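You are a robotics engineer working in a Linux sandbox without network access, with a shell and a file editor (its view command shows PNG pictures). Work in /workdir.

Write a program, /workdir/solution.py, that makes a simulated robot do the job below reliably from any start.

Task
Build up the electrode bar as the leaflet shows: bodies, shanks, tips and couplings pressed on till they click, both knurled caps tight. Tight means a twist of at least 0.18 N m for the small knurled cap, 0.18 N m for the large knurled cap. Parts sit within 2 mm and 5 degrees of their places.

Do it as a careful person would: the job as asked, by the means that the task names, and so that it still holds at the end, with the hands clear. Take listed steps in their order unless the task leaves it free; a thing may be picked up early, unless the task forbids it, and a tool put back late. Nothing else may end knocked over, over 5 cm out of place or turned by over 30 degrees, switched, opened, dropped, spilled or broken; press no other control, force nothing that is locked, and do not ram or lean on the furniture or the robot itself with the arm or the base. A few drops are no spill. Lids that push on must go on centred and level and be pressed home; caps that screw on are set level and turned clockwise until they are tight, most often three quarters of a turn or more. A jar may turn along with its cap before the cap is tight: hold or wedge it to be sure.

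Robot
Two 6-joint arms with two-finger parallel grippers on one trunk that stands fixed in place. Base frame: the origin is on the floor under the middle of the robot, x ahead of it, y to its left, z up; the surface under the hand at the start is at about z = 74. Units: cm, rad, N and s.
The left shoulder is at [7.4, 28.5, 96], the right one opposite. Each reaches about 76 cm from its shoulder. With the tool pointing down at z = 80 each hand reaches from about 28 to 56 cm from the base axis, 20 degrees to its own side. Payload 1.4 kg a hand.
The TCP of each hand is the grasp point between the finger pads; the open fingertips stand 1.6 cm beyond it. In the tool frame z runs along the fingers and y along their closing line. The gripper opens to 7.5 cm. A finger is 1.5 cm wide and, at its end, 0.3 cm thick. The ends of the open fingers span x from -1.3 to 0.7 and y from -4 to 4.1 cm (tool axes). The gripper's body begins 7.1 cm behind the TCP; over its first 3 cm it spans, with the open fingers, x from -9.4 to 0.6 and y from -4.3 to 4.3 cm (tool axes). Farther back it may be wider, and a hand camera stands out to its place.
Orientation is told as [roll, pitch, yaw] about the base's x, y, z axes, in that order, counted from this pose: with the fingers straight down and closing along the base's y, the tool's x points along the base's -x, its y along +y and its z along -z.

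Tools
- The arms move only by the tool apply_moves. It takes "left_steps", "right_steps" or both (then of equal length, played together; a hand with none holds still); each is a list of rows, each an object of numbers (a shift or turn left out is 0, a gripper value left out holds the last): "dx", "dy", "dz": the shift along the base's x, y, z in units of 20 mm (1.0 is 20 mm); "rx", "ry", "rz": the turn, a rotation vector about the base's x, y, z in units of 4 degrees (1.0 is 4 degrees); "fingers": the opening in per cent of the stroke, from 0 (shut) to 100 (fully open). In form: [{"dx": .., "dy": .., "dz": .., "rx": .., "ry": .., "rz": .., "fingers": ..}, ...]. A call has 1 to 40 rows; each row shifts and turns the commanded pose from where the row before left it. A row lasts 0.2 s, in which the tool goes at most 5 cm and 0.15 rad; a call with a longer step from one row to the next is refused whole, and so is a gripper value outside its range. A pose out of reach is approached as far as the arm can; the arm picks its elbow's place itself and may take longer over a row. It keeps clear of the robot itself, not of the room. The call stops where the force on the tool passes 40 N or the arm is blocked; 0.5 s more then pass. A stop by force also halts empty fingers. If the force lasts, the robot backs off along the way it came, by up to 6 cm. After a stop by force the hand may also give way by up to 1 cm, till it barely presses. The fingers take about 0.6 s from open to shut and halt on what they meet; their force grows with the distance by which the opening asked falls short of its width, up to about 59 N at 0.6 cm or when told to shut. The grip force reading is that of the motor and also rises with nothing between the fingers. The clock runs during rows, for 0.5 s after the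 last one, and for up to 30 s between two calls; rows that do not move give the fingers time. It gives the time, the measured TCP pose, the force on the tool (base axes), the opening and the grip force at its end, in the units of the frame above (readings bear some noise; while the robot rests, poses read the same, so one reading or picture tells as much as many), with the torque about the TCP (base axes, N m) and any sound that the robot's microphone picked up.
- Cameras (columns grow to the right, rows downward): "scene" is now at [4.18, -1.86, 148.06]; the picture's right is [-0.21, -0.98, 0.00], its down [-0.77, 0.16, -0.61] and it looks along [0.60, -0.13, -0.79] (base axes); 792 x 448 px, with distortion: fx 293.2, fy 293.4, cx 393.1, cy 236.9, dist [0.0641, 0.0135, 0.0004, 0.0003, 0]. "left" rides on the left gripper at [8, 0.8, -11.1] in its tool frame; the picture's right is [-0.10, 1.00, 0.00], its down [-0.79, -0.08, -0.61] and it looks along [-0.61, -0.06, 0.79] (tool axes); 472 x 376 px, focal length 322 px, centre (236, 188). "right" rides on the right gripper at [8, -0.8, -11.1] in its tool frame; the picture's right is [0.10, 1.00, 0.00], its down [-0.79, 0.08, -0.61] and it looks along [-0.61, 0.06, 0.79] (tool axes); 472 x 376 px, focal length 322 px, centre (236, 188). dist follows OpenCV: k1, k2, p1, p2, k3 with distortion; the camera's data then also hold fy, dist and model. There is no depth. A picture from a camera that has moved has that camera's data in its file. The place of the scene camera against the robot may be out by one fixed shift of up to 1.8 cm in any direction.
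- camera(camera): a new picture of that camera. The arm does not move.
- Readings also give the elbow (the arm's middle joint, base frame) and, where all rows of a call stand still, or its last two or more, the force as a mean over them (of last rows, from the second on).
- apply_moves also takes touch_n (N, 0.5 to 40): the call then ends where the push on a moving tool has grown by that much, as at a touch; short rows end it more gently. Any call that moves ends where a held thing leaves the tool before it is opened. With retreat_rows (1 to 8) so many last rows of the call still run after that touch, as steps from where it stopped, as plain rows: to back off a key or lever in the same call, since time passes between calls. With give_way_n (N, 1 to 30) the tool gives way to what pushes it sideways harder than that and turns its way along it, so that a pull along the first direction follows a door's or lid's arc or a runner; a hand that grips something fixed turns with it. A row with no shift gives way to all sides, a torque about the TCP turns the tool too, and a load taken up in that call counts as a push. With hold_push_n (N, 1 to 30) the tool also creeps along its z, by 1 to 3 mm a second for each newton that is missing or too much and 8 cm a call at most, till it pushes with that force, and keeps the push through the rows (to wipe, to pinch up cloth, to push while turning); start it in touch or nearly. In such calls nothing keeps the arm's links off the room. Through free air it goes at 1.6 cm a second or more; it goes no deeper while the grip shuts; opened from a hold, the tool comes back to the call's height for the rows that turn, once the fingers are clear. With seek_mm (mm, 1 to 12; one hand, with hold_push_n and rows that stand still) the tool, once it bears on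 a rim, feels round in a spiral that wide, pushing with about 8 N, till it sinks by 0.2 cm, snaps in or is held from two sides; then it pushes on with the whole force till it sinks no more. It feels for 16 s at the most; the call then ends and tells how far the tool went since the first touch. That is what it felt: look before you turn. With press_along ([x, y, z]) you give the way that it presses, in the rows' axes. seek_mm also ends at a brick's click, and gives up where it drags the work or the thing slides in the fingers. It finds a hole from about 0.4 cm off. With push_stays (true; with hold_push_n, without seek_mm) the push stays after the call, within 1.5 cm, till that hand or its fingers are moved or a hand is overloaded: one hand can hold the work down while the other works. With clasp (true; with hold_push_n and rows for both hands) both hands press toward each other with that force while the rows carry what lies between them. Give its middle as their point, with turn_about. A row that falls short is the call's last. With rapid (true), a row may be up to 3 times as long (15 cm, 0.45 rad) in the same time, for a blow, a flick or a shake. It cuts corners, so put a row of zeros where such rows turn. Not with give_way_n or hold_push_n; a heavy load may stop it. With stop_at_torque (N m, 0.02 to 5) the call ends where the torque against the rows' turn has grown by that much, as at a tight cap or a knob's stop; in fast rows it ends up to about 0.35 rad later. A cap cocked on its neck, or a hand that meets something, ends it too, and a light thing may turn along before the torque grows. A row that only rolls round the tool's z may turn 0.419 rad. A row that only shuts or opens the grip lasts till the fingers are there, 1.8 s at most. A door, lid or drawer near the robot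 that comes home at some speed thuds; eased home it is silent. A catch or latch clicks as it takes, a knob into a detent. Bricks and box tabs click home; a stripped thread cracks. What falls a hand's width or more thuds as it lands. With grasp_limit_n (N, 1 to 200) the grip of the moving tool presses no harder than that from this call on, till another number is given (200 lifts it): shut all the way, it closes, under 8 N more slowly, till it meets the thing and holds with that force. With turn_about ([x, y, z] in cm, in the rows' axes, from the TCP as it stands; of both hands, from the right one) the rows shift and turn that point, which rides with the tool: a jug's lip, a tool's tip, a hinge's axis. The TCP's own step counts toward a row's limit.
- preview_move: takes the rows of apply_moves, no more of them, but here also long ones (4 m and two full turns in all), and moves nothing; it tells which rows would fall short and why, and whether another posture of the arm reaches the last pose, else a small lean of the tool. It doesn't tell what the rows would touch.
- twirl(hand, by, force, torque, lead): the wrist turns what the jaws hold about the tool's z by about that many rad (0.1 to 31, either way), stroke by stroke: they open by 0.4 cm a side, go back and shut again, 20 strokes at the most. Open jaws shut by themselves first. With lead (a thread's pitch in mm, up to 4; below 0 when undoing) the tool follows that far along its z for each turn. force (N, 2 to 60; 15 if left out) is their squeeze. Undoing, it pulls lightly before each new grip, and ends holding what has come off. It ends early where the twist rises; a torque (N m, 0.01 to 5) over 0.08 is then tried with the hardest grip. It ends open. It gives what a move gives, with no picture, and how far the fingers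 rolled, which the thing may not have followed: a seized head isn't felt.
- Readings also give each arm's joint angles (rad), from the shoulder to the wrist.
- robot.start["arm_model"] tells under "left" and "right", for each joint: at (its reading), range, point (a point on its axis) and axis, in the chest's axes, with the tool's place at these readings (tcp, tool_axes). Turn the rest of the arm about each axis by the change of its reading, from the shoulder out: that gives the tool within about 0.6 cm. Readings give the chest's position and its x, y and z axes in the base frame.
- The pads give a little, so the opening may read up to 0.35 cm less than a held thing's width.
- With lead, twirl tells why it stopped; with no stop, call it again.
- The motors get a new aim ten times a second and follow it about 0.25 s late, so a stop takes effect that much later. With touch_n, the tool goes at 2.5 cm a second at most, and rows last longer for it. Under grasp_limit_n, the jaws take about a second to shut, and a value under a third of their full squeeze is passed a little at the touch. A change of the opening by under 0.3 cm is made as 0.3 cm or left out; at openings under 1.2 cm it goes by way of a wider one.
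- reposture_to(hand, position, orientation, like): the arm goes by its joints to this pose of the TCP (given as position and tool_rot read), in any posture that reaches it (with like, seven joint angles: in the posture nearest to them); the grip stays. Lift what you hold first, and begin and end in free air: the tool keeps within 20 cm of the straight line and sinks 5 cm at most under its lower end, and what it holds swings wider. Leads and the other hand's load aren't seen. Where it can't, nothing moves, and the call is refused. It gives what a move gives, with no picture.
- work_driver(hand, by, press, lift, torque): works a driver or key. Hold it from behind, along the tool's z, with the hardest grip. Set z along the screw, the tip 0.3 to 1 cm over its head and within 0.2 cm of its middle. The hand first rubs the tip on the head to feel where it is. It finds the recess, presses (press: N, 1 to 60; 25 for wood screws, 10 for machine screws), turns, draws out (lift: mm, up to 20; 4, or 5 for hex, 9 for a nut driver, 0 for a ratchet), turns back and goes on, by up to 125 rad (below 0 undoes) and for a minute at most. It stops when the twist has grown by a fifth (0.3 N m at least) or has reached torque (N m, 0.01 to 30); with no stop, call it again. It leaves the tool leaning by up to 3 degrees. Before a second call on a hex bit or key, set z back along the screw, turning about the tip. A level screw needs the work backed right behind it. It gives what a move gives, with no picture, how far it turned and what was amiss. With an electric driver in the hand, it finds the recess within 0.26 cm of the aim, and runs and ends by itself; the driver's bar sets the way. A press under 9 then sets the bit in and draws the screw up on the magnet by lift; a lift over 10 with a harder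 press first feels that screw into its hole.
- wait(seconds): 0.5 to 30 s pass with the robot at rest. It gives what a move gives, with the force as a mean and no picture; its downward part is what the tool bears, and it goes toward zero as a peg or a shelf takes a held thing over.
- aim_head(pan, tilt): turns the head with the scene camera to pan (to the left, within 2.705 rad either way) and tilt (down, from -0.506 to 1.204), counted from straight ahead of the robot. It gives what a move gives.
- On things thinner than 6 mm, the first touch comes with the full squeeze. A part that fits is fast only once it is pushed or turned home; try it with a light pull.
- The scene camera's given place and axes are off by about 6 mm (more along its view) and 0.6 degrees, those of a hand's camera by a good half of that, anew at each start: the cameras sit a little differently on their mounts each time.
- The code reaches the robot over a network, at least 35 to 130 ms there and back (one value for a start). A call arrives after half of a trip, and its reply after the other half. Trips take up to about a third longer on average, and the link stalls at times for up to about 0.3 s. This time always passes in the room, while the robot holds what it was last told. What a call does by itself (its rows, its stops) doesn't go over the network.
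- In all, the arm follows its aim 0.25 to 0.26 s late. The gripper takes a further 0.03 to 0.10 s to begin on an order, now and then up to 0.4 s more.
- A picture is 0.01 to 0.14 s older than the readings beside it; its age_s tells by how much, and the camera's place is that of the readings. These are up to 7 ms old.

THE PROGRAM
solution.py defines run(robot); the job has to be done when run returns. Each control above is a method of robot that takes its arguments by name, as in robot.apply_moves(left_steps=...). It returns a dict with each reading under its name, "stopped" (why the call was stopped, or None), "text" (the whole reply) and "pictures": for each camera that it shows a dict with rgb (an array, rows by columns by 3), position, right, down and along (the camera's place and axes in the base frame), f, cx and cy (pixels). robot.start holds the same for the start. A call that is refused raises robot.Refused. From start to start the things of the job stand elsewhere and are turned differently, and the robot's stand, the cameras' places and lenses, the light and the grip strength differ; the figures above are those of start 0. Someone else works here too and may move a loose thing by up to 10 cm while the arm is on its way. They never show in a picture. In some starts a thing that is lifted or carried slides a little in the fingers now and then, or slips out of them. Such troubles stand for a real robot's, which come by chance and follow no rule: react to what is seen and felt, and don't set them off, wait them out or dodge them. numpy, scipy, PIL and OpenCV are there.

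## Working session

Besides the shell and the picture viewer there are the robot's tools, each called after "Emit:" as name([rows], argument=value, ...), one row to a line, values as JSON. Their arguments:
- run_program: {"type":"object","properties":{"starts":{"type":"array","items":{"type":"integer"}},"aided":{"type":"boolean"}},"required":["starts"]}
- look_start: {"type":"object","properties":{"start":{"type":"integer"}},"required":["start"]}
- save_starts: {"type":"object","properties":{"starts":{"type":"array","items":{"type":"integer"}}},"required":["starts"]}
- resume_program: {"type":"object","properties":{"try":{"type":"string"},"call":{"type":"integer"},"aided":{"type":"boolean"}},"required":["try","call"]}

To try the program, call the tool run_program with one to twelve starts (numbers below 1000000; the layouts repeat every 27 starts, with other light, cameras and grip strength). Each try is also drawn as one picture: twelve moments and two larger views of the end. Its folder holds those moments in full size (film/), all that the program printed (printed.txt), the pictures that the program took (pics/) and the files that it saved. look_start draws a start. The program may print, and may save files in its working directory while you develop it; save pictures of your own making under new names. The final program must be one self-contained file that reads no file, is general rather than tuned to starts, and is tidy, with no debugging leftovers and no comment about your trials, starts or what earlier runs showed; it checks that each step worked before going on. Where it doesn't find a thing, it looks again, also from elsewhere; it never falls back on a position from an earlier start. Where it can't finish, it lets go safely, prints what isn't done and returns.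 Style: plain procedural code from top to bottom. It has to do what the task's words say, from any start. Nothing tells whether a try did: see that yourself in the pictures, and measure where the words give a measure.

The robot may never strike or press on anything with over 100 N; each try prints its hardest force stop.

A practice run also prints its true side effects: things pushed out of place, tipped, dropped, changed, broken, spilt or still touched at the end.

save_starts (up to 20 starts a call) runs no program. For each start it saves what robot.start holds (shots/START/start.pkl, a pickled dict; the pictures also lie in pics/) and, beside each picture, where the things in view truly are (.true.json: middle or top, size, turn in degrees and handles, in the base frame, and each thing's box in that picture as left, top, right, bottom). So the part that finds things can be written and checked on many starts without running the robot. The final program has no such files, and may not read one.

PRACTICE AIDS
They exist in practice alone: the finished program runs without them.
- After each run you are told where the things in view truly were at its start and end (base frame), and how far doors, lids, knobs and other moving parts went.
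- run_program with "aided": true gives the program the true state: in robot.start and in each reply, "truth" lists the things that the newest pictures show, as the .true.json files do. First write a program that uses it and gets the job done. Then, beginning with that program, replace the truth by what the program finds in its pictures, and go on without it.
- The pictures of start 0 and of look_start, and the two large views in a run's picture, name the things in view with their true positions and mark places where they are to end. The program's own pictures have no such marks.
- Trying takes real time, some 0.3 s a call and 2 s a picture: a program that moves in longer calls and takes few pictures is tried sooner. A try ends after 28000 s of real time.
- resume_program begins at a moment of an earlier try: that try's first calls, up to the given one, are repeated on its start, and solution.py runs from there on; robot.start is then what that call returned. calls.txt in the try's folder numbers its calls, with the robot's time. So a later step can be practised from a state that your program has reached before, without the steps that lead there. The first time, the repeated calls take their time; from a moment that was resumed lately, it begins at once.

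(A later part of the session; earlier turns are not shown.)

```bash
cd /workdir && cat src/p4_room.py src/p5_plan.py
```

```text
# ---------------------------------------------------------------------------------------------- room to move

MAP_CORNER, MAP_CELL, MAP_SIZE = np.array([10.0, -85.0]), 0.2, (450, 800)
MAP_RINGS = np.array([0, 0.2, 0.4, 0.6, 1.0, 1.4, 2.0])


def surface(piece, spacing):
    """Points spread over a convex piece."""
    shares = np.array([(i, j, 12 - i - j) for i in range(13) for j in range(13 - i)]) / 12
    points = np.vstack([piece, (shares @ piece[ConvexHull(piece).simplices]).reshape(-1, 3)])
    kept = []
    while len(points):
        kept.append(points[0])
        points = points[np.linalg.norm(points - points[0], axis=1) > 0.8 * spacing]
    return np.array(kept)


def hand_point_table():
    """Points on the shut hand: x, y, z, the side to which they open, and the room that they need."""
    rows = []
    for i, piece in enumerate(hand_pieces(0, True)):
        spacing, margin = ((0.55, 0.12), (1.2, 0.4), (2.0, 0.7))[min(i // 2, 2)]
        rows += [(*point, (1 - 2 * (i % 2)) * (i < 6), margin) for point in surface(piece, spacing)]
    return np.array(rows)


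HAND_POINTS = hand_point_table()


def hand_points(gap):
    return HAND_POINTS[:, :3] + np.outer(HAND_POINTS[:, 3], [0, gap / 2, 0]), HAND_POINTS[:, 4]


def carried(pos, rot, points):
    """Points given in a frame, for one pose of it or an array of poses."""
    return pos[..., None, :] + points @ np.swapaxes(rot, -1, -2)


def map_bench(without=()):
    """Maps the height of all that stands on the bench, and the highest within some distances."""
    heights = np.zeros(MAP_SIZE, np.float32)
    standing = [thing for thing in THINGS.values() if thing['state'] not in ('lost', 'held') and thing['name'] not in without]
    for piece in bar_pieces() + [piece for thing in standing for piece in pieces_of(dict(thing, sunk=0.0))]:
        cells = (piece[:, :2] - MAP_CORNER) / MAP_CELL
        low, high = np.clip([np.floor(cells.min(0)), np.ceil(cells.max(0)) + 1], 0, MAP_SIZE).astype(int)
        places = np.stack(np.meshgrid(*map(np.arange, low, high), indexing='ij'), -1) * MAP_CELL + MAP_CORNER
        sides, faces = ConvexHull(piece[:, :2]).equations, ConvexHull(piece).equations
        faces = faces[faces[:, 2] > 0.05]
        inside = (places @ sides[:, :2].T + sides[:, 2] < 0.05).all(-1)
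        top = ((places @ faces[:, :2].T + faces[:, 3]) / -faces[:, 2]).min(-1)
        window = heights[low[0]:high[0], low[1]:high[1]]
        window[:] = np.maximum(window, top * inside)
    WORLD['heights'] = np.stack([grown(heights, round(ring / MAP_CELL)) for ring in MAP_RINGS], -1)


def heights_at(points):
    index = np.clip(np.rint((points[..., :2] - MAP_CORNER) / MAP_CELL).astype(int), 0, np.array(MAP_SIZE) - 1)
    return index[..., 0], index[..., 1]


def in_sight(points, eyes):
    """Which points are not hidden from these eyes by what stands on the bench."""
    between = [points + step * unit(eyes - points) for step in (1.5, 3, 5)]
    return np.all([on_ray[..., 2] > WORLD['heights'][(*heights_at(on_ray), 0)] for on_ray in between], axis=0)


def room_of(points, margins):
    """For each set of points, how much more room it has than it needs: to the things, and to the bench."""
    rows, columns = heights_at(points)
    near = points[..., 2] < WORLD['heights'][rows, columns, -1] + 2
    above = np.maximum(points[near][:, 2:] - WORLD['heights'][rows[near], columns[near]], 0)
    distance = np.full(near.shape, 2.0)
    distance[near] = np.hypot(above, np.r_[0, MAP_RINGS[1:] + MAP_RINGS[:-1]] / 2).min(1)
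    return (distance - margins).min(-1), (points[..., 2] - TABLE - margins).min(-1)


def hand_room(pos, rot, gap, load=None):
    points, margins = hand_points(gap)
    if load is not None:
        extra = carried(*load['grasp'], np.vstack(load['pieces'])[::3])
        points, margins = np.vstack([points, extra]), np.r_[margins, np.full(len(extra), 0.3)]
    return room_of(carried(pos, rot, points), margins)


def room_between_hands(pos, rot, gap, other_gap):
    """The spare room of a hand at poses given in the other hand's tool frame."""
    points, margins = hand_points(gap)
    points = carried(pos, rot, points).astype(np.float32)
    planes = [np.unique(ConvexHull(piece).equations.round(4), axis=0).astype(np.float32) for piece in hand_pieces(other_gap, True)]
    return (np.min([(points @ faces[:, :3].T + faces[:, 3]).max(-1) for faces in planes], axis=0) - margins).min(-1)


def room_between_arms(hand, q, other_q):
    """The spare room between the arms' links."""
    links = []
    for name, angles in ((hand, q), (OTHER[hand], other_q)):
        _, rot, joints, _ = true_chain(name, angles)
        ends = np.vstack([joints[1:5], joints[4] + 6 * rot[:, 2]])
        links.append(np.vstack([np.linspace(a, b, 5) for a, b in zip(ends, ends[1:])]))
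    return np.linalg.norm(links[0][:, None] - links[1], axis=2).min() - 13


def relative(frame, pos, rot):
    """Poses as seen from a frame."""
    return (pos - frame[0]) @ frame[1], frame[1].T @ rot


def compose(frame, pos, rot):
    return frame[0] + (frame[1] @ pos[..., None])[..., 0], frame[1] @ rot


def inverted(pos, rot):
    return -pos @ rot, rot.T


def backed(pos, rot, distance):
    """Tool poses drawn back along the fingers."""
    return pos - distance * rot[..., 2], rot


def room_on_the_way(hand, stations, gap):
    """The spare room at the poses that the hand passes as its joints move evenly from station to station."""
    other = ARM[OTHER[hand]]
    angles = [readings_for(hand, *station) for station in stations]
    angles = np.vstack([np.linspace(a, b, int(np.abs(b - a).max() / 0.04) + 2) for a, b in zip(angles, angles[1:])])
    pos, rot = (np.array(column) for column in zip(*(true_chain(hand, q)[:2] for q in angles)))
    room = np.minimum(*hand_room(pos, rot, gap, THINGS.get(ARM[hand]['held'])))
    if np.linalg.norm(pos - pose(OTHER[hand])[0], axis=1).min() < 50:
        room = np.minimum(room, room_between_hands(*relative(pose(OTHER[hand]), pos, rot), gap, other['gap']))
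    return np.minimum(room, [room_between_arms(hand, q, other['q']) for q in angles])


def parking(hand):
    return np.array([20, 48 * SIDE[hand], 100.0]), tool_rotation(0.5 * SIDE[hand])


def lifted(hand, station):
    """Stations above or behind a station that the arm reaches, the nearest first."""
    pos, rot = station
    inward = unit(np.array([6, 30 * SIDE[hand], pos[2]]) - pos)
    options = [pos + shift for shift in (6 * UP, -6 * rot[:, 2], 6 * UP + 5 * inward, 12 * UP + 4 * inward, 10 * UP + 12 * inward)]
    return [[]] + [[(option, rot)] for option in options if ease(hand, option, rot) > -0.2]


def shunned(hand, pos, rot):
    """A cost for poses like those in which something has gone wrong."""
    return sum(3 * (np.linalg.norm((pos - at)[:, :2], axis=1) < 5) * np.exp(-2 * ((rot - turned) ** 2).sum((1, 2)))
               for name, at, turned in WORLD['failed'] if name == hand)


def travel(hand, pos, rot, gap=None):
    """Takes the hand to a pose by a way that is clear."""
    start, goal = pose(hand), (pos, rot)
    WORLD['aim'] = (hand, pos, rot)
    wide = max(ARM[hand]['gap'], gap or 0)
    home = [(np.array([30, 22 * SIDE[hand], 96.0]), tool_rotation(-0.3 * SIDE[hand]))]
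    ways = [first + between + last for between in ([], home) for first in lifted(hand, start) for last in lifted(hand, goal)]
    best = (-np.inf, [])
    for way in sorted(ways, key=lambda way: len(way) + 3 * any(station is home[0] for station in way)):
        room = room_on_the_way(hand, [start, *way, goal], wide)
        needed = np.minimum(1.0, np.minimum(room[0] + 0.15 * np.arange(len(room)), room[-1] + 0.15 * np.arange(len(room))[::-1]))
        best = max(best, ((room - needed).min(), way), key=lambda option: option[0])
        if best[0] > -0.1:
            break
    if best[0] < -0.8:
        raise Trouble(f'the {hand} hand has no clear way')
    angles = [ARM[hand]['q']] + [readings_for(hand, *station) for station in (*best[1], goal)]
    ARM[hand]['trim'] = np.zeros(6)
    must(play(hand, [step for a, b in zip(angles, angles[1:]) for step in jointwise(hand, a, b)] + [command_for(hand, angles[-1])], gap))


def park(hand):
    if np.linalg.norm(pose(hand)[0] - parking(hand)[0]) > 4:
        travel(hand, *parking(hand))


def viewpoint(hand, points, distance, earlier=(), gap=0.0):
    """The tool pose from which the hand's camera shows these points best, and from another side than before."""
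    yaw, lean, roll, ray = (a.ravel() for a in np.meshgrid(np.arange(-160, 161, 16), np.arange(-24, 49, 12), (-15, 0, 15), (0.25, 0.45)))
    rot = tool_rotation(*np.radians([yaw, lean, roll]))
    rays = (rot @ np.stack([-np.sin(ray), 0 * ray, np.cos(ray)], -1)[..., None])[..., 0]
    mount, target = ARM[hand]['mount'], points.mean(0)
    rot, rays, far = np.tile(rot, (3, 1, 1)), np.tile(rays, (3, 1)), np.repeat([1, 1.25, 1.6], len(rot))
    eyes = target - distance * far[:, None] * rays
    pos = eyes - rot @ mount[0]
    reached = (ease(hand, pos, rot) > 0.2) & (pos[:, 0] > 20)
    pos, rot, rays, far, eyes = (a[reached] for a in (pos, rot, rays, far, eyes))
    camera = dict(WORLD['lens'][hand], pos=mount[0], rot=mount[1])
    mask = grown(paint(np.zeros(camera['size'], np.uint8), camera, hand_pieces(gap, False)), 10)
    shown = unmasked(framed(mask), project(camera, (points - pos[:, None]) @ rot)) & in_sight(points, eyes[:, None])
    cost = 5 * (1 - shown.mean(1)) + 2 * (far - 1) + 3 * np.maximum(0.8 + rays[:, 2], 0) + shunned(hand, pos, rot)
    cost += 0.15 * np.linalg.norm(readings_for(hand, pos, rot) - ARM[hand]['q'], axis=1)
    for view in earlier:
        cost += 1.2 * np.exp(-(np.linalg.norm(rays - unit(target - view['pos']), axis=1) / 0.4) ** 2)
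        cost += 0.5 * np.exp(-(np.linalg.norm(rot[:, :, 1] - view['tools'][view['name']][1][:, 1], axis=1) / 0.7) ** 2) if view['name'] == hand else 0
    for i in np.argsort(cost)[:200]:
        if min(hand_room(pos[i], rot[i], max(gap, 3), THINGS.get(ARM[hand]['held']))) > 1.0 and pos[i][2] > TABLE + 7:
            return pos[i], rot[i]
    raise Trouble(f'the {hand} hand finds no place to look from')


# ---------------------------------------------------------------------------------------------- planning

BACK_OFF = 3.5
REGRIP_COST = 2.0
SLANTS = np.radians([0, 10, 20, 30, 40, 48, 55, 68, 90, 112, 125, -12, -25, -40, -48, -55, -68, -90, -112, -125])
ALL_ROUND = np.radians(np.arange(0, 360, 10))
PAD = np.array([[0.5, 0, 1.6], [-0.65, 0, 1.6], [-3.1, 0, -1.2], [0.6, 0, -1.2]])


def grip_drum(thing):
    """The stretch of a part that the fingers take: its low end, its high end and its radius."""
    return thing['drums'][-1] - [0, 0.4, 0] if 'pin' in thing['name'] else max(thing['drums'], key=lambda drum: drum[2])


def grasps_of(thing):
    """The ways to hold a part: its pose in the tool frame, the slant of its axis there, and a cost."""
    low, high, radius = grip_drum(thing)
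    axis_points = np.arange(low + 0.025, high, 0.05)
    grasps = []
    for slant in SLANTS:
        rot = about(1, slant + np.pi)
        across = rot[:, 0] * np.sign(rot[2, 0])
        overhang = ((PAD[:2] - [-0.15, 0, 1.6]) @ across).max()
        steep = abs(slant) > 0.8
        for beyond in np.unique(np.minimum((0.85, 0.6, 0.35), thing['radius'] - 0.15)) if steep else (0.7,):
            options = []
            for level in np.arange(high + 0.2, low - 0.1, -max(0.25, (high - low) / 12)):
                pos = np.array([-0.15, 0, 1.6 - ((beyond - overhang) / across[2] if steep else 0.62)]) - level * rot[:, 2]
                x, _, z = (pos + axis_points[:, None] * rot[:, 2]).T
                touching = axis_points[(z < 1.6) & (x < 0.5) & (x > -0.6 - 0.9 * (1.55 - z))]
                clear = 'pin' not in thing['name'] or ((PAD - pos) @ rot[:, 2]).min() > low + 0.1
                if len(touching) >= (12 if radius > 0.5 else 6) and touching.max() - level < 2.6 and clear:
                    cost = 2.5 * max(0, 1.35 - 0.05 * len(touching))
                    cost += steep * (0.2 * abs(touching.mean() - thing['length'] / 2) + 2 * max(0.7 - beyond, 0))
                    options.append(dict(pose=(pos, rot), slant=slant, level=level, cost=cost))
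            if options:
                best = int(np.argmin([option['cost'] + 0.01 * abs(option['level'] - high + 1.2) for option in options]))
                grasps += [options[i] for i in sorted({0, best // 3, 2 * best // 3, best, (best + len(options)) // 2})]
    return grasps


def present_grasp(thing):
    return dict(pose=thing['grasp'], slant=np.inf, level=0.0, cost=0.0)


def holds(hand, thing, places, grasps, lift, turns=ALL_ROUND, dip=0.0):
    """For each place of a part, each grasp and each turn round its axis: the cost, the tool's pose and the opening.

    The hand must be able to lift the part by so much, and its shut fingers must have room to dip by so much.
    """
    frames = np.array([axis_frame(rot[:, 2]) for _, rot in places])[:, None, None] @ about(2, turns)
    shift, spin = (np.array(column)[:, None] for column in zip(*(inverted(*grasp['pose']) for grasp in grasps)))
    pos, rot = compose((np.array([pos for pos, _ in places])[:, None, None], frames), shift, spin)
    cost, gaps = np.full(pos.shape[:3], np.inf), np.zeros(pos.shape[:3])
    index = np.nonzero((rot[..., 2, 2] < -0.5) & (np.abs(rot[..., 2, 1]) < 0.4))
    spare_reach = np.minimum(ease(hand, pos[index], rot[index]), ease(hand, pos[index] + lift * UP, rot[index]) + 0.1)
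    index, spare_reach = tuple(i[spare_reach > 0] for i in index), spare_reach[spare_reach > 0]
    p, r = pos[index], rot[index]
    base = 2 * np.maximum(1 - spare_reach, 0) ** 2 + 2 * (1 + r[:, 2, 2]) + 6 * r[:, 2, 1] ** 2 + shunned(hand, p, r)
    todo = np.ones(len(p), bool)
    for spare, extra in ((1.3, 0), (0.7, 0.8)):
        gap = max(2 * grip_drum(thing)[2] + spare, 1.3)
        things, bench = np.full((2, len(p)), -1.0)
        things[todo], bench[todo] = hand_room(p[todo], r[todo], gap)
        clear = (things > 0) & (bench > 0)
        things[clear] = np.minimum(things[clear], hand_room(*backed(p[clear], r[clear], 0.5 * BACK_OFF), gap)[0])
        things[clear] = np.minimum(things[clear], hand_room(p[clear] - dip * UP, r[clear], gap - spare)[0] + 0.15)
        total = base + extra + 5 * np.maximum(0.6 - things, 0) ** 2 + 3 * np.maximum(0.25 - bench, 0)
        better = (things > 0) & (bench > 0) & (total < cost[index])
        chosen = tuple(i[better] for i in index)
        cost[chosen], gaps[chosen] = total[better], gap
        todo = (bench > 0) & (things > -0.4) & (things < 0.3)
    return dict(hand=hand, grasps=grasps, cost=cost + np.array([[grasp['cost']] for grasp in grasps]), pos=pos, rot=rot, gap=gaps)


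def hold_in(table, place, grasp, turn_index=None):
    """One hold out of a table, at its best turn unless one is given."""
    at = place, grasp, table['cost'][place, grasp].argmin() if turn_index is None else turn_index
    return dict(hand=table['hand'], grasp=table['grasps'][grasp], cost=table['cost'][at], gap=table['gap'][at],
                tool=(table['pos'][at], table['rot'][at]))


def free_places(thing):
    """The part at poses in which it could rest on the bench with room round it, and a cost for each."""
    grid = np.stack(np.meshgrid(np.arange(27, 68, 3.0), np.arange(-57, 57, 3.0)), -1).reshape(-1, 2)
    inside = -(grid @ WORLD['floor'][:, :2].T + WORLD['floor'][:, 2]).max(1)
    taken = cv2.distanceTransform((WORLD['heights'][..., 0] == 0).astype(np.uint8), cv2.DIST_L2, 3) * MAP_CELL
    room = taken[heights_at(grid)] - thing['length'] / 2
    costs = 0.2 * np.maximum(5 - inside, 0) + 0.25 * np.maximum(4 - room, 0) + 0.008 * np.linalg.norm(grid - middle_of(thing)[:2], axis=1)
    spots = [i for i in np.argsort(costs) if inside[i] > 0 and room[i] > 1.5][:90]
    stands = thing['rot'][2, 2] > 0.8 and 'tube' not in thing['name']
    rests = thing['rests'][:1] if stands else thing['rests'][1::2]
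    places = [placed(thing, np.r_[grid[i], TABLE + height], rot) for i in spots for rot, height in rests]
    return places, np.repeat(costs[spots], len(rests)), ALL_ROUND[::2] if stands else np.radians([90, -90])


def lever(pos, rot):
    """How far the wrist's first joint is to the side of a tool that pushes down."""
    return np.linalg.norm((rot @ (WRIST_TO_TCP + [0, 0, WRIST]))[..., :2], axis=-1)


def pressing_hold(thing):
    """The hold in which a part on the bar is best pushed down."""
    map_bench([thing['name']])
    grasps, options = [grasp for grasp in grasps_of(thing) if abs(grasp['slant']) < 0.9], []
    for hand in ARM:
        table = holds(hand, thing, [(thing['pos'], thing['rot'])], grasps, 0, dip=0.6)
        table['cost'] += 0.25 * lever(table['pos'], table['rot'])
        options.append(hold_in(table, 0, table['cost'][0].min(1).argmin()))
    return min(options, key=lambda hold: hold['cost'])


def turning_hold(thing):
    """The hold from which a cap is best turned clockwise, and the angle of the stroke."""
    map_bench([thing['name']])
    grasps, options = [grasp for grasp in grasps_of(thing) if abs(grasp['slant']) < 0.6], []
    for hand in ARM:
        table = holds(hand, thing, [(thing['pos'], thing['rot'])], grasps, 0, dip=0.6)
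        for steps in (3, 6, 9, 12):
            worst = np.max([np.roll(table['cost'][0], i, 1) for i in range(steps + 1)], axis=0)
            worst += np.array([[2 * abs(grasp['slant']) + 12 / steps] for grasp in grasps])
            hold = hold_in(table, 0, *np.unravel_index(worst.argmin(), worst.shape))
            options.append((dict(hold, cost=worst.min()), ALL_ROUND[steps]))
    return min(options, key=lambda option: option[0]['cost'])


def lift_of(thing):
    """How far a part must be lifted to come free."""
    seat = seat_of(thing['name'])
    return 2 + (seat['entries'][0] if np.linalg.norm((thing['pos'] - seat['pos'])[:2]) < 1 else thing['sunk'])


def plan(thing, seat, holder):
    """The next leg of the cheapest way to get a part to its seat: the hold that takes it, the one that leaves it, and where."""
    map_bench([thing['name']])
    grasps = grasps_of(thing)
    if holder:
        grasps.append(present_grasp(thing))
    picks = [holds(hand, thing, [(thing['pos'], thing['rot'])], grasps, lift_of(thing)) for hand in ARM]
    finals = [holds(hand, thing, [(seat['pos'], seat['rot'])], grasps, seat['entries'][0] + 1.5, dip=0.4) for hand in ARM]
    pick_cost, final_cost = (np.array([table['cost'][0].min(1) for table in tables]) for tables in (picks, finals))
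    if holder:
        pick_cost[:] = np.inf
        pick_cost[list(ARM).index(holder), -1] = 0
    h, g = np.unravel_index(np.argmin(pick_cost + final_cost), pick_cost.shape)
    best = dict(cost=pick_cost[h, g] + final_cost[h, g], pick=hold_in(picks[h], 0, g), drop=hold_in(finals[h], 0, g), place=None)
    if best['cost'] < pick_cost.min() + final_cost.min() + REGRIP_COST + 1 or np.isinf(pick_cost.min()):
        return best
    places, place_cost, turns = free_places(thing)
    if not places:
        return best
    resting = np.min([holds(hand, thing, [(place['pos'], place['rot']) for place in places[::7]], grasps, 2, turns)['cost'].min((0, 2))
                      for hand in ARM], axis=0)
    slants = np.array([grasp['slant'] for grasp in grasps])
    scores = [np.where(slants == slant, cost + resting, np.inf) for cost in (*pick_cost, *final_cost) for slant in set(slants)]
    useful = sorted({int(score.argmin()) for score in scores if np.isfinite(score.min())})
    if not useful:
        return best
    tables = [holds(hand, thing, [(place['pos'], place['rot']) for place in places], [grasps[g] for g in useful], 2, turns) for hand in ARM]
    rest_cost = np.array([table['cost'].min(2) for table in tables])
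    to_go = (rest_cost + final_cost[:, None, useful]).min((0, 2))
    for _ in range(3):
        leaving = rest_cost + (to_go + place_cost)[:, None] + REGRIP_COST
        to_go = np.minimum(to_go, (rest_cost + leaving.min(1, keepdims=True)).min((0, 2)))
    total = leaving + pick_cost[:, None, useful]
    h, p, g = np.unravel_index(np.argmin(total), total.shape)
    if total[h, p, g] < best['cost']:
        best = dict(cost=total[h, p, g], pick=hold_in(picks[h], 0, useful[g]), drop=hold_in(tables[h], p, g), place=places[p])
    return best
```

```bash
cd /workdir && cat src/p6_look.py
```

```text
# ---------------------------------------------------------------------------------------------- looking round

def wake(robot):
    WORLD.update(robot=robot, lens={}, clicks=0, popped=False, failed=[], sweeps=0)
    for name, shape in SHAPES.items():
        THINGS[name] = dict(shape, name=name, state='lost', pos=np.zeros(3), rot=np.eye(3), sunk=0.0, upset=False)
    for hand in SIDE:
        ARM[hand] = dict(offset=np.zeros(6), shift=np.zeros(3), slack=np.zeros(6), trim=np.zeros(6), mount=nominal_mount(hand),
                         sightings=[], calibrated=False, held=None, weight=0.0, bearing=np.zeros(3))
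    note(robot.start)
    for hand, arm in ARM.items():
        arm['command'] = arm['read']
        view = make_view(hand, robot.start['pictures'][hand])
        WORLD['lens'][hand] = dict(f=view['f'], centre=view['centre'], dist=None, size=view['image'].shape[:2])
        fit_mount(hand, [view])


def look(hand, points, distance, earlier=(), gap=0.0):
    """Takes a picture of these points with an empty hand."""
    park(OTHER[hand])
    for _ in range(4):
        station = viewpoint(hand, points, distance, earlier, gap)
        try:
            travel(hand, *station, gap)
        except Trouble:
            WORLD['failed'].append(WORLD['aim'])
            continue
        stay(hand, 1)
        return photograph(hand)
    raise Trouble(f"the {hand} hand can't get to a place to look from")


def patch(middle, half):
    """Points on the bench round a place."""
    steps = np.linspace(-half, half, 5)
    return np.array([(middle[0] + x, middle[1] + y, TABLE + 1.5) for x in steps for y in steps])


def nearer_hand(point):
    return 'left' if point[1] > 0 else 'right'


def find_furniture(scene):
    """Finds the leaflet and the holders in a picture from the head."""
    place_view(scene)
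    for name in FURNITURE:
        THINGS[name]['state'] = 'lost'
    for name in FURNITURE:
        search([name], [scene])
    map_bench()


def calibrate_hand(hand):
    """Looks at the bar from several sides to learn where the hand truly is. Gives the pictures."""
    arm, views = ARM[hand], []
    line = np.stack(np.meshgrid((-3, 3), np.linspace(-16, 16, 9), [BAR_TOP]), -1).reshape(-1, 3)
    for distance, gap in ((33, 7.5), (28, 1.4), (26, 3.5), (26, 1.4), (30, 1.4), (34, 1.4)):
        near = line[line[:, 1] * SIDE[hand] > (-20 if distance > 29 else -5)]
        views.append(look(hand, carried(*WORLD['bar'], near), distance, views, gap))
        fit_mount(hand, views)
        place_view(views[-1])
        sight_bar(views[-1], arm_mask(views[-1], 6))
        calibrate()
        arm['calibrated'] = len(arm['sightings']) > 1
        if len(arm['sightings']) > 3:
            return views
    raise Trouble(f"the {hand} hand can't be calibrated")


def shows(view, points):
    """Which of these points a picture shows well."""
    near = np.linalg.norm(points - view['pos'], axis=1) < 48
    return near & unmasked(framed(arm_mask(view, 10)), project(view, points)) & in_sight(points, view['pos'])


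def sweep(hand, views):
    """Adds pictures till each free spot of the bench on this hand's side is in two of them."""
    x, y = np.meshgrid(np.arange(29, 77, 2.5), WORLD['bar'][0][1] + np.arange(-47.5, 46, 2.5))
    spots = np.stack([x, y, np.full(x.shape, TABLE + 1.2)], -1).reshape(-1, 3)
    spots = spots[(spots[:, 1] * SIDE[hand] > 0) & in_reach(spots, 72)]
    spots = spots[WORLD['heights'][(*heights_at(spots), 2)] < TABLE + 1]
    near = np.linalg.norm(spots[:, None] - spots, axis=2) < 13
    shown = [shows(view, spots) for view in views]
    need = 2.0 - sum(shown, np.zeros(len(spots)))
    for _ in range(12):
        wanted = near @ np.maximum(need, 0) ** 2
        if wanted.max() < 7:
            return
        chosen = near[wanted.argmax()] & (need > 0)
        earlier = [view for view, seen in zip(views, shown) if seen[chosen].mean() > 0.5]
        views.append(look(hand, spots[chosen], (30, 25, 35)[WORLD['sweeps'] % 3], earlier))
        shown.append(shows(views[-1], spots))
        need -= np.maximum(shown[-1], 0.4 * chosen)


def review(view):
    """Loose things are lost where a picture shows the bare bench in their place."""
    bare = evidence(view, 'bench') > 0
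    for thing in THINGS.values():
        if thing['state'] == 'loose' and thing['name'] != 'leaflet' and in_picture(view, middle_of(thing)):
            area = paint(np.zeros(bare.shape, np.uint8), view, pieces_of(thing)) > 0
            if np.linalg.norm(middle_of(thing) - view['pos']) < 36 and bare[area].mean() > 0.6:
                print('  review lost', thing['name'], off_truth(thing), snap(view, thing))  #D
                thing['state'] = 'lost'


def look_round():
    """Turns the head till it sees the bar. Gives that picture."""
    for pan in (-0.1, -0.5, 0.3):
        note(WORLD['robot'].aim_head(pan=pan, tilt=0.98))
        scene = photograph('scene')
        if find_bar(scene):
            return scene
    raise Trouble('the bar is nowhere to be seen')


def survey():
    """Calibrates both hands and finds everything on the bench."""
    for hand in ('right', 'left'):
        must(play(hand, jointwise(hand, ARM[hand]['q'], readings_for(hand, *parking(hand)))))
    scene, views = look_round(), []
    find_furniture(scene)
    for hand in ARM:
        views += calibrate_hand(hand)
        for view in views:
            place_view(view)
        find_furniture(scene)
        sweep(hand, views)
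    for name in FURNITURE:
        THINGS[name].update(settle(THINGS[name], views + [scene]))
    search(list(STEPS), views)
    found = [middle_of(thing)[:2] for thing in THINGS.values() if thing['state'] == 'loose' and thing['name'] != 'leaflet']
    WORLD['floor'] = ConvexHull(np.vstack(found + [bar_pieces()[1][:, :2]])).equations
    map_bench()


def lost_things():
    return [name for name, thing in THINGS.items() if thing['state'] == 'lost' and name != 'leaflet']


def find_again(thing):
    """Looks for a lost thing where it was last, then round that place, then all over the bench."""
    last = middle_of(THINGS['black holder'] if 'tube' in thing['name'] and not thing['pos'].any() else thing)
    views = []
    map_bench()
    for half, distance in ((6, 22), (12, 32), (12, 28)) if last[0] > 20 else ():
        views.append(look(nearer_hand(last), patch(last, half), distance, views))
        review(views[-1])
        thing['upset'] |= len(views) == 3
        search(lost_things(), views)
        if thing['state'] != 'lost':
            return
    for hand in ARM:
        park(hand)
    find_furniture(photograph('scene'))
    WORLD['sweeps'] += 1
    for hand in (nearer_hand(last), OTHER[nearer_hand(last)]):
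        sweep(hand, views)
        thing['upset'] |= WORLD['sweeps'] > 1
        search(lost_things(), views)
        if thing['state'] != 'lost':
            return
    raise Trouble(f"the {thing['name']} is nowhere to be seen")


def examine(thing):
    """Takes close looks at a loose part, till it is plain how it lies. If it isn't there, it is lost."""
    views = []
    for _ in range(3):
        map_bench()
        points = np.vstack(pieces_of(thing))[::7]
        views.append(look(nearer_hand(points[0]), points + 0.3 * UP, 19, views))
        review(views[-1])
        found = settle(thing, views)
        print('  examine', fmt(middle_of(found)), 'fit %.2f seen %.2f lead %.2f' % (found['fit'], found['seen'], found['lead']), off_truth(found), snap(views[-1], found))  #D
        plain = found['fit'] > 0.5 and found['seen'] > 0.4
        if plain:
            thing.update(found, state='loose', examined=True)
        if found['lead'] > 0.1 if plain else found['seen'] > 0.4:
            break
    if not plain:
        thing['state'] = 'lost'
    search(lost_things(), views)
```

```bash
cd /workdir && cat src/p7_act.py
```

```text
# ---------------------------------------------------------------------------------------------- handling

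def raised(station, height):
    return station[0] + height * UP, station[1]


def holder_of(thing):
    return next((hand for hand, arm in ARM.items() if arm['held'] == thing['name']), None)


def track(thing):
    """Sets a held part's pose from its hand's."""
    thing['pos'], thing['rot'] = compose(pose(holder_of(thing)), *thing['grasp'])
    return thing


def tool_for(thing, grasp, near):
    """The tool pose that holds the part by this grasp, turned round its axis as little as can be from a given one."""
    axis = (near[1] @ grasp[1])[:, 2]
    tilt = np.cross(axis, thing['rot'][:, 2])
    rot = turn(unit(tilt) * angle_between(axis, thing['rot'][:, 2])) @ near[1]
    return thing['pos'] - rot @ grasp[0], rot


def between_fingers(tool, thing):
    """The part's pose in the tool frame, once the fingers have centred it."""
    pos, rot = relative(tool, thing['pos'], thing['rot'])
    return pos * [1, 0, 1], about(1, np.arctan2(rot[0, 2], rot[2, 2]))


def slipped_out(thing):
    return ARM[holder_of(thing)]['gap'] < 2 * grip_drum(thing)[2] - 0.35


def measure_held(thing, view, least=0.0):
    """Finds how a part sits in the fingers, from the picture of the hand that holds it. A change under the least is none."""
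    if slipped_out(thing):
        raise Trouble(f"the {thing['name']} has slipped out")
    tool = view['tools'][view['name']]
    track(thing)
    mask = clutter(view, thing)[0]
    if thing['colour'] != 'ceramic':
        mask &= ~arm_mask(view, 4) | grown(mask & ~arm_mask(view, 4), 6)
    both = np.kron(np.eye(2), tool[1])
    prior = both @ spread(0.25, 0.08, 0.25, 0.01, 0.05, 0.01) @ both.T
    guesses = [thing, refine(thing, view, prior, (0.4, 0.25, 0.15), mask)]
    found = max((sharpen(guess, view, prior, thing, 0 * mask) for guess in guesses), key=lambda guess: guess['fit'])
    print('  held %.2f' % found['fit'], fmt(change_of(thing, found)[:3] @ tool[1]), '%.1fdeg' % np.degrees(change_of(thing, found)[3:] @ tool[1][:, 1]), off_truth(found), snap(view, found))  #D
    if found['fit'] > 0.5 and np.linalg.norm(found['pos'] - thing['pos']) >= least:
        thing['grasp'] = relative(tool, found['pos'], found['rot'])


def take(thing, hold):
    """Shuts a hand on a part, after a last look at it from between the fingers."""
    hand, arm = hold['hand'], ARM[hold['hand']]
    park(OTHER[hand])
    map_bench()
    travel(hand, *backed(*hold['tool'], BACK_OFF), hold['gap'])
    reach(hand, *backed(*hold['tool'], BACK_OFF), 0.3)
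    view = photograph(hand)
    if thing['state'] == 'loose':
        found = refine(thing, view, resting_prior(thing, 0.2))
        fit = found['fit']  #D
        if found['fit'] < 0.5:
            print('  take failed', fit, snap(view, found))  #D
            thing['examined'] = False
            raise Trouble(f"the {thing['name']} isn't between the fingers")
        found = sharpen(found, view, resting_prior(thing, 0.2), thing, arm_mask(view))
        print('  take %.2f %.2f' % (fit, found['fit']), fmt(change_of(thing, found)[:3]), off_truth(found), snap(view, found))  #D
    else:
        found = dict(thing, **dict(zip(('pos', 'rot'), compose(local_bar(view), *relative(WORLD['bar'], thing['pos'], thing['rot'])))))
    tool = tool_for(found, hold['grasp']['pose'], hold['tool'])
    reach(hand, *backed(*tool, 1.5), 0.2, step=1.0)
    reach(hand, *tool, 0.15, step=0.8)
    grasp = between_fingers(pose(hand), found)
    must(stay(hand, 1, 0.0))
    width = 2 * grip_drum(thing)[2]
    show(hand, 'shut %.2f' % width, tool)  #D
    if abs(arm['gap'] - width) > 0.3:
        thing.update(examined=False, upset=True, state='lost' if arm['gap'] < 0.3 else thing['state'])
        back_away(hand, hold['gap'])
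        raise Trouble(f"the fingers didn't close on the {thing['name']}")
    thing['grasp'] = grasp
    arm.update(held=thing['name'], bearing=grasp[0] + grasp[1] @ thing['middle'])


def loosen(hand, gap, push=0.0):
    """Eases off to a light push and opens the fingers."""
    arm = ARM[hand]
    arm.update(weight=-push, trim=np.zeros(6))
    eased = command_for(hand, arm['q'])
    play(hand, straight(arm['command'], eased, 1.0) + [eased])
    stay(hand, 1, gap)
    arm['weight'] = 0.0


def back_away(hand, gap, push=0.0):
    """Lets go and draws the fingers back."""
    ARM[hand]['held'] = None
    loosen(hand, gap, push)
    move(hand, *backed(*pose(hand), BACK_OFF), step=1.0)


def pick(thing, hold):
    hand = hold['hand']
    take(thing, hold)
    height = lift_of(thing)
    thing.update(state='held', sunk=0.0)
    ARM[hand]['weight'] = weight_of(thing)
    must(move(hand, *raised(pose(hand), height), step=0.8, pause=2))
    measure_held(thing, photograph(hand))


def set_down(thing, hold, place):
    """Puts a held part on the bench, to be taken anew."""
    hand = hold['hand']
    travel(hand, *raised(hold['tool'], 2))
    reach(hand, *raised(hold['tool'], 2), 0.3)
    measure_held(thing, photograph(hand))
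    tool = tool_for(place, thing['grasp'], hold['tool'])
    reach(hand, *raised(tool, 0.7), 0.2, step=0.8)
    must(move(hand, *raised(tool, -0.5), step=0.3, pause=1))
    show(hand, 'down', tool)  #D
    middle = middle_of(track(thing))
    thing.update(placed(thing, np.r_[middle[:2], middle_of(place)[2]], place['rot']), state='loose', examined=False)
    back_away(hand, hold['gap'])


def local_bar(view):
    """The bar's pose as a hand's picture shows it. Near this posture it cancels what the arm's model misses."""
    mask = arm_mask(view, 4)
    for thing in THINGS.values():
        if thing['state'] != 'lost' and thing['name'] != 'leaflet':
            mask |= grown(paint(np.zeros_like(mask), view, pieces_of(track(thing) if holder_of(thing) else thing)), 4)
    camera = sight_bar(view, mask)
    if camera is None:
        print('  no sighting')  #D
        return WORLD['bar']
    calibrate()
    place_view(view)
    return compose((view['pos'], view['rot']), *inverted(camera['pos'], camera['rot']))


CAP_PITCH, TIGHT = 0.15, 0.3
SEARCH = sorted(((0.17 * (i + j / 2), 0.15 * j) for i, j in product(range(-5, 6), repeat=2)), key=lambda at: np.hypot(at[0] / 1.4, at[1]))[:25]


def bear_down(hand, station, force):
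    """Pushes straight down with about this force, at a pose in which the held part is stopped."""
    arm = ARM[hand]
    weight, arm['weight'] = arm['weight'], -force
    command = command_for(hand, readings_for(hand, *station))
    arm['weight'] = weight
    return play(hand, straight(arm['command'], command, 0.7) + [command] * 4)


def peck(thing, hold, seat, entry):
    """Lowers a held part from just over a rim. Gives how high over its seat it stops. A tip needs a push to start."""
    hand = hold['hand']
    tool = tool_for(seat, thing['grasp'], hold['tool'])
    reach(hand, *raised(tool, entry + 0.55), 0.08, thing['grasp'][0], 0.8)
    before = track(thing)['pos'] - seat['pos']  #D
    must(move(hand, *raised(tool, max(entry - 1.0, -0.3)), step=0.25, pause=1))
    if 'tip' in thing['name']:
        must(bear_down(hand, pose(hand), 6))
        must(bear_down(hand, pose(hand), 11))
    print('  peck', entry, fmt((seat['pos'] - seat_of(thing['name'])['pos'])[:2]), 'from', fmt(before), 'to', fmt(track(thing)['pos'] - seat['pos']), 'F', fmt(ARM[hand]['force']))  #D
    return track(thing)['pos'][2] - seat['pos'][2]


def draw_up(thing, seat, entry):
    """Lifts a held part straight off a rim, and looks whether it has shifted in the fingers."""
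    hand = holder_of(thing)
    ARM[hand]['trim'] = np.zeros(6)
    must(move(hand, *raised(pose(hand), max(entry + 0.6 - (track(thing)['pos'] - seat['pos'])[2], 0.4)), step=0.8, pause=1))
    measure_held(thing, photograph(hand), 0.13)


def insert(thing, hold):
    """Lowers a held part into or onto its place. Where it meets a rim, it is tried a little to each side."""
    hand = hold['hand']
    _, _, entries, fastening = STEPS[thing['name']]
    travel(hand, *raised(hold['tool'], entries[0] + 1.3))
    reach(hand, *raised(hold['tool'], entries[0] + 1.3), 0.3)
    view = photograph(hand)
    seat = seat_of(thing['name'], local_bar(view))
    print('  seat', fmt(seat['pos'] - seat_of(thing['name'])['pos']), fmt(np.degrees(seat['rot'][:2, 2])))  #D
    measure_held(thing, view)
    ahead = unit(np.cross(hold['tool'][1][:, 1], UP))
    aside = np.cross(UP, ahead)
    for entry in entries:
        limit = entry - 0.45
        if 'tip' in thing['name']:
            limit = peck(thing, hold, dict(seat, pos=seat['pos'] + 0.6 * aside), entry) - 0.28
            draw_up(thing, seat, entry)
        for x, y in SEARCH:
            aim = dict(seat, pos=seat['pos'] + x * ahead + y * aside)
            if peck(thing, hold, aim, entry) < limit or clicks_owed() < 0:
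                break
            draw_up(thing, seat, entry)
        else:
            draw_up(thing, seat, entries[0] + 0.7)
            raise Trouble(f"the {thing['name']} doesn't go in")
        seat = aim
    if 'tip' not in thing['name']:
        must(move(hand, *raised(tool_for(seat, thing['grasp'], hold['tool']), -0.5), step=0.4, pause=1))
    print('  in', fmt(track(thing)['pos'] - seat['pos']), 'F', fmt(ARM[hand]['force']))  #D
    thing.update(seat_of(thing['name']), state='set')
    if fastening != 'press' or lever(*pose(hand)) > 8:
        back_away(hand, hold['gap'])
        photograph(hand)  #D
        print('  left', off_truth(thing))  #D


def check(thing):
    """Looks whether a part that sits loose is right down in its place. If it stands higher, it is to be taken again."""
    hand, views = WORLD['aim'][0], []
    lifts = np.arange(0, thing['entries'][0] + 0.3, 0.6)
    scores = np.zeros(len(lifts))
    for _ in range(3):
        points = np.vstack(pieces_of(thing))[::7]
        views.append(look(hand, points + 0.5 * UP, 17, views) if views else photograph(hand))
        seat = seat_of(thing['name'], local_bar(views[-1]))
        guesses = [dict(seat, pos=seat['pos'] + lift * UP, sunk=max(seat['sunk'] - lift, 0.0)) for lift in lifts]
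        found = [refine(guess, views[-1], spread(.08, .08, .08, .02, .02, .1), (0.25, 0.15, 0.15), arm_mask(views[-1])) for guess in guesses]
        scores += [guess['fit'] * (guess['seen'] > 0.3) for guess in found]
        print('  check', fmt([g['fit'] for g in found]), '%.2f' % found[0]['seen'], fmt(change_of(seat, found[0])[:3]), off_truth(thing), snap(views[-1], found[0]))  #D
        if scores[0] > 0.55 * len(views) and scores[0] > scores[1:].max() + 0.08:
            return
    best = int(scores.argmax())
    if scores[best] < 1.2:
        thing.update(state='lost', upset=True)
    elif best:
        thing.update(found[best], state='stuck')
    if thing['state'] != 'set':
        raise Trouble(f"the {thing['name']} isn't down in its place")


def clicks_owed():
    return sum(THINGS[name]['state'] == 'mounted' and step[3] == 'press' for name, step in STEPS.items()) - WORLD['clicks']


def push_home(thing):
    """Pushes a part straight down, harder and harder, till no click is missing."""
    if not holder_of(thing):
        take(thing, pressing_hold(thing))
    hand = holder_of(thing)
    station = pose(hand)
    r0 = ARM[hand]['read'][0]; print('  lever %.1f reach %.1f' % (lever(*station), np.linalg.norm(station[0][:2] - [6, 30 * SIDE[hand]])))  #D
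    for force in (10, 15, 19, 23, 27, 30, 33, 36):
        if clicks_owed() < 0:
            break
        reply = bear_down(hand, station, force)
        print('  press', force, fmt(ARM[hand]['force']), fmt(reply[hand + '_moment']), 'moved', fmt(ARM[hand]['read'][0] - r0))  #D
        if reply['stopped'] or np.linalg.norm(ARM[hand]['force']) > 35:
            break
    ARM[hand]['q'] = readings_for(hand, *station)
    back_away(hand, 2 * grip_drum(thing)[2] + 1.2, 2.0)
    photograph(hand)  #D
    print('  left', off_truth(thing))  #D


def press(thing):
    """Presses a part on till it clicks, and others again if one has popped loose. At a second failure it is taken off."""
    if holder_of(thing) or clicks_owed() >= 0:
        push_home(thing)
    tops = {step[0]: THINGS[name] for name, step in STEPS.items() if THINGS[name]['state'] == 'mounted' and step[3]}
    tops.pop(STEPS[thing['name']][0], None)
    for top in sorted(tops.values(), key=lambda top: np.linalg.norm(top['pos'] - thing['pos'])):
        if WORLD['popped'] and clicks_owed() >= 0 and thing.get('pressed'):
            push_home(top)
    if clicks_owed() >= 0:
        thing['pressed'] = thing.get('pressed', 0) + 1
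        if thing['pressed'] % 2 == 0:
            thing['state'] = 'stuck'
        raise Trouble(f"the {thing['name']} didn't click")
    WORLD['popped'] = False


def advance(thing):
    """Does the next thing that a part needs."""
    if thing['state'] == 'lost':
        find_again(thing)
    elif thing['state'] == 'set':
        {'press': press, 'screw': screw, None: check}[STEPS[thing['name']][3]](thing)
        thing['state'] = 'mounted'
    elif thing['state'] == 'loose' and not thing.get('examined'):
        examine(thing)
    else:
        leg = plan(thing, seat_of(thing['name']), holder_of(thing))
        print('  plan', described(leg))  #D
        if np.isinf(leg['cost']):
            raise Trouble(f"there is no way to bring the {thing['name']} to its place")
        if thing['state'] != 'held':
            pick(thing, leg['pick'])
        elif leg['place'] is None:
            insert(thing, leg['drop'])
        else:
            set_down(thing, leg['drop'], leg['place'])


def recover(thing):
    """After a step that failed: finds out whether a held part is still there, and gets the hand clear."""
    hand = holder_of(thing)
    if hand and slipped_out(thing):
        track(thing).update(state='lost', upset=True)
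        ARM[hand].update(held=None, weight=0.0)
    elif hand and thing['state'] == 'held':
        move(hand, *raised(pose(hand), 1.5), step=0.8, pause=2)
        measure_held(thing, photograph(hand))
    for hand, arm in ARM.items():
        if arm['held'] and THINGS[arm['held']]['state'] != 'held':
            back_away(hand, arm['gap'] + 1.2)


def mount(thing):
    """Sees a part through to its place. What goes wrong is tried again in another way, but not for ever."""
    step, troubles = advance, []
    for _ in range(70):
        try:
            if thing['state'] == 'set': save(thing['name'] + ' set')  #D
            step(thing)
            step = advance
        except Trouble as trouble:
            print('  TROUBLE', trouble, WORLD['robot'].n)  #D
            WORLD['failed'].append(WORLD['aim'])
            step, troubles = recover, troubles + [trouble]
        if thing['state'] == 'mounted':
            return
        if len(troubles) > 8:
            raise troubles[-1]
    raise Trouble(f"the {thing['name']} doesn't get to its place")


def screw(thing):
    """Turns a cap clockwise, stroke by stroke. Where the twist rises, it goes on by small steps till the cap is tight."""
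    hold, stroke = turning_hold(thing)
    print('  turning', hold['hand'], np.degrees(hold['grasp']['slant']), hold['grasp']['level'], hold['cost'], np.degrees(stroke))  #D
    take(thing, hold)
    hand, arm = hold['hand'], ARM[hold['hand']]
    pos, rot = pose(hand)
    axis = pos + rot @ arm['bearing']
    angles = np.arange(0, stroke, 0.05)
    twist = 0.0
    for _ in range(int(5 * 2 * np.pi / stroke)):
        arc = [(axis + spin @ (pos - axis), spin @ rot) for spin in about(2, -angles)]
        arm['weight'] = -4.0
        commands = [command_for(hand, readings_for(hand, *station)) for station in arc]
        play(hand, commands[:1])
        if play(hand, commands[::2] + commands[-1:], stop_at_torque=TIGHT)['stopped']:
            done = int(-turn_vector(pose(hand)[1] @ rot.T)[2] / 0.05)
            for command in commands[done + 1:done + 11]:
                twist = max(twist, play(hand, [command] * 3)[hand + '_moment'][2])
                print('    twist', twist, fmt(arm['force']))  #D
                if twist > 1.4 * TIGHT:
                    break
        turned = -turn_vector(pose(hand)[1] @ rot.T)[2]
        thing['turned'] = thing.get('turned', 0.0) + turned
        print('  stroke %.0f %.0f' % (np.degrees(turned), np.degrees(thing['turned'])), fmt(arm['force']), '%.2f' % (pose(hand)[0] - pos)[2])  #D
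        if twist > 1.15 * TIGHT:
            break
        loosen(hand, hold['gap'])
        follow(hand, arc[int(turned / 0.05)::-3])
        pos = pos - CAP_PITCH * turned / (2 * np.pi) * UP
        reach(hand, pos, rot, 0.15)
        must(stay(hand, 1, 0.0))
    back_away(hand, hold['gap'])
    photograph(hand)  #D
    print('  left', off_truth(thing), true_of(thing['name']))  #D
    if twist < TIGHT:
        raise Trouble(f"the {thing['name']} doesn't get tight")


# ---------------------------------------------------------------------------------------------- the job

def clear_away(hand):
    """Puts what a hand still holds on the bench, and takes the hand out of the way."""
    thing = THINGS.get(ARM[hand]['held'])
    map_bench()
    if thing and thing['state'] == 'held' and not slipped_out(thing):
        places, costs, turns = free_places(thing)
        table = holds(hand, thing, [(place['pos'], place['rot']) for place in places], [present_grasp(thing)], 2, turns)
        costs = costs + table['cost'][:, 0].min(1)
        if np.isfinite(costs.min()):
            set_down(thing, hold_in(table, costs.argmin(), 0), places[costs.argmin()])
    if ARM[hand]['held']:
        back_away(hand, ARM[hand]['gap'] + 1.2)
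    park(hand)


def run(robot):
    wake(robot)
    try:
        survey()
        report(); save('survey')  #D
        for name in STEPS:
            print('==', name, 't', robot.t)  #D
            mount(THINGS[name])
            save(name)  #D
    except (Trouble, robot.Refused) as trouble:
        print('Stopped:', trouble)
    for hand in ARM if 'heights' in WORLD else ():
        try:
            clear_away(hand)
        except (Trouble, robot.Refused) as trouble:
            print(f"The {hand} hand isn't parked:", trouble)
    undone = [name for name in STEPS if THINGS[name]['state'] != 'mounted']
    print('Not done: ' + ', '.join(undone) if undone else 'The electrode bar is built.')
    final()  #D
```

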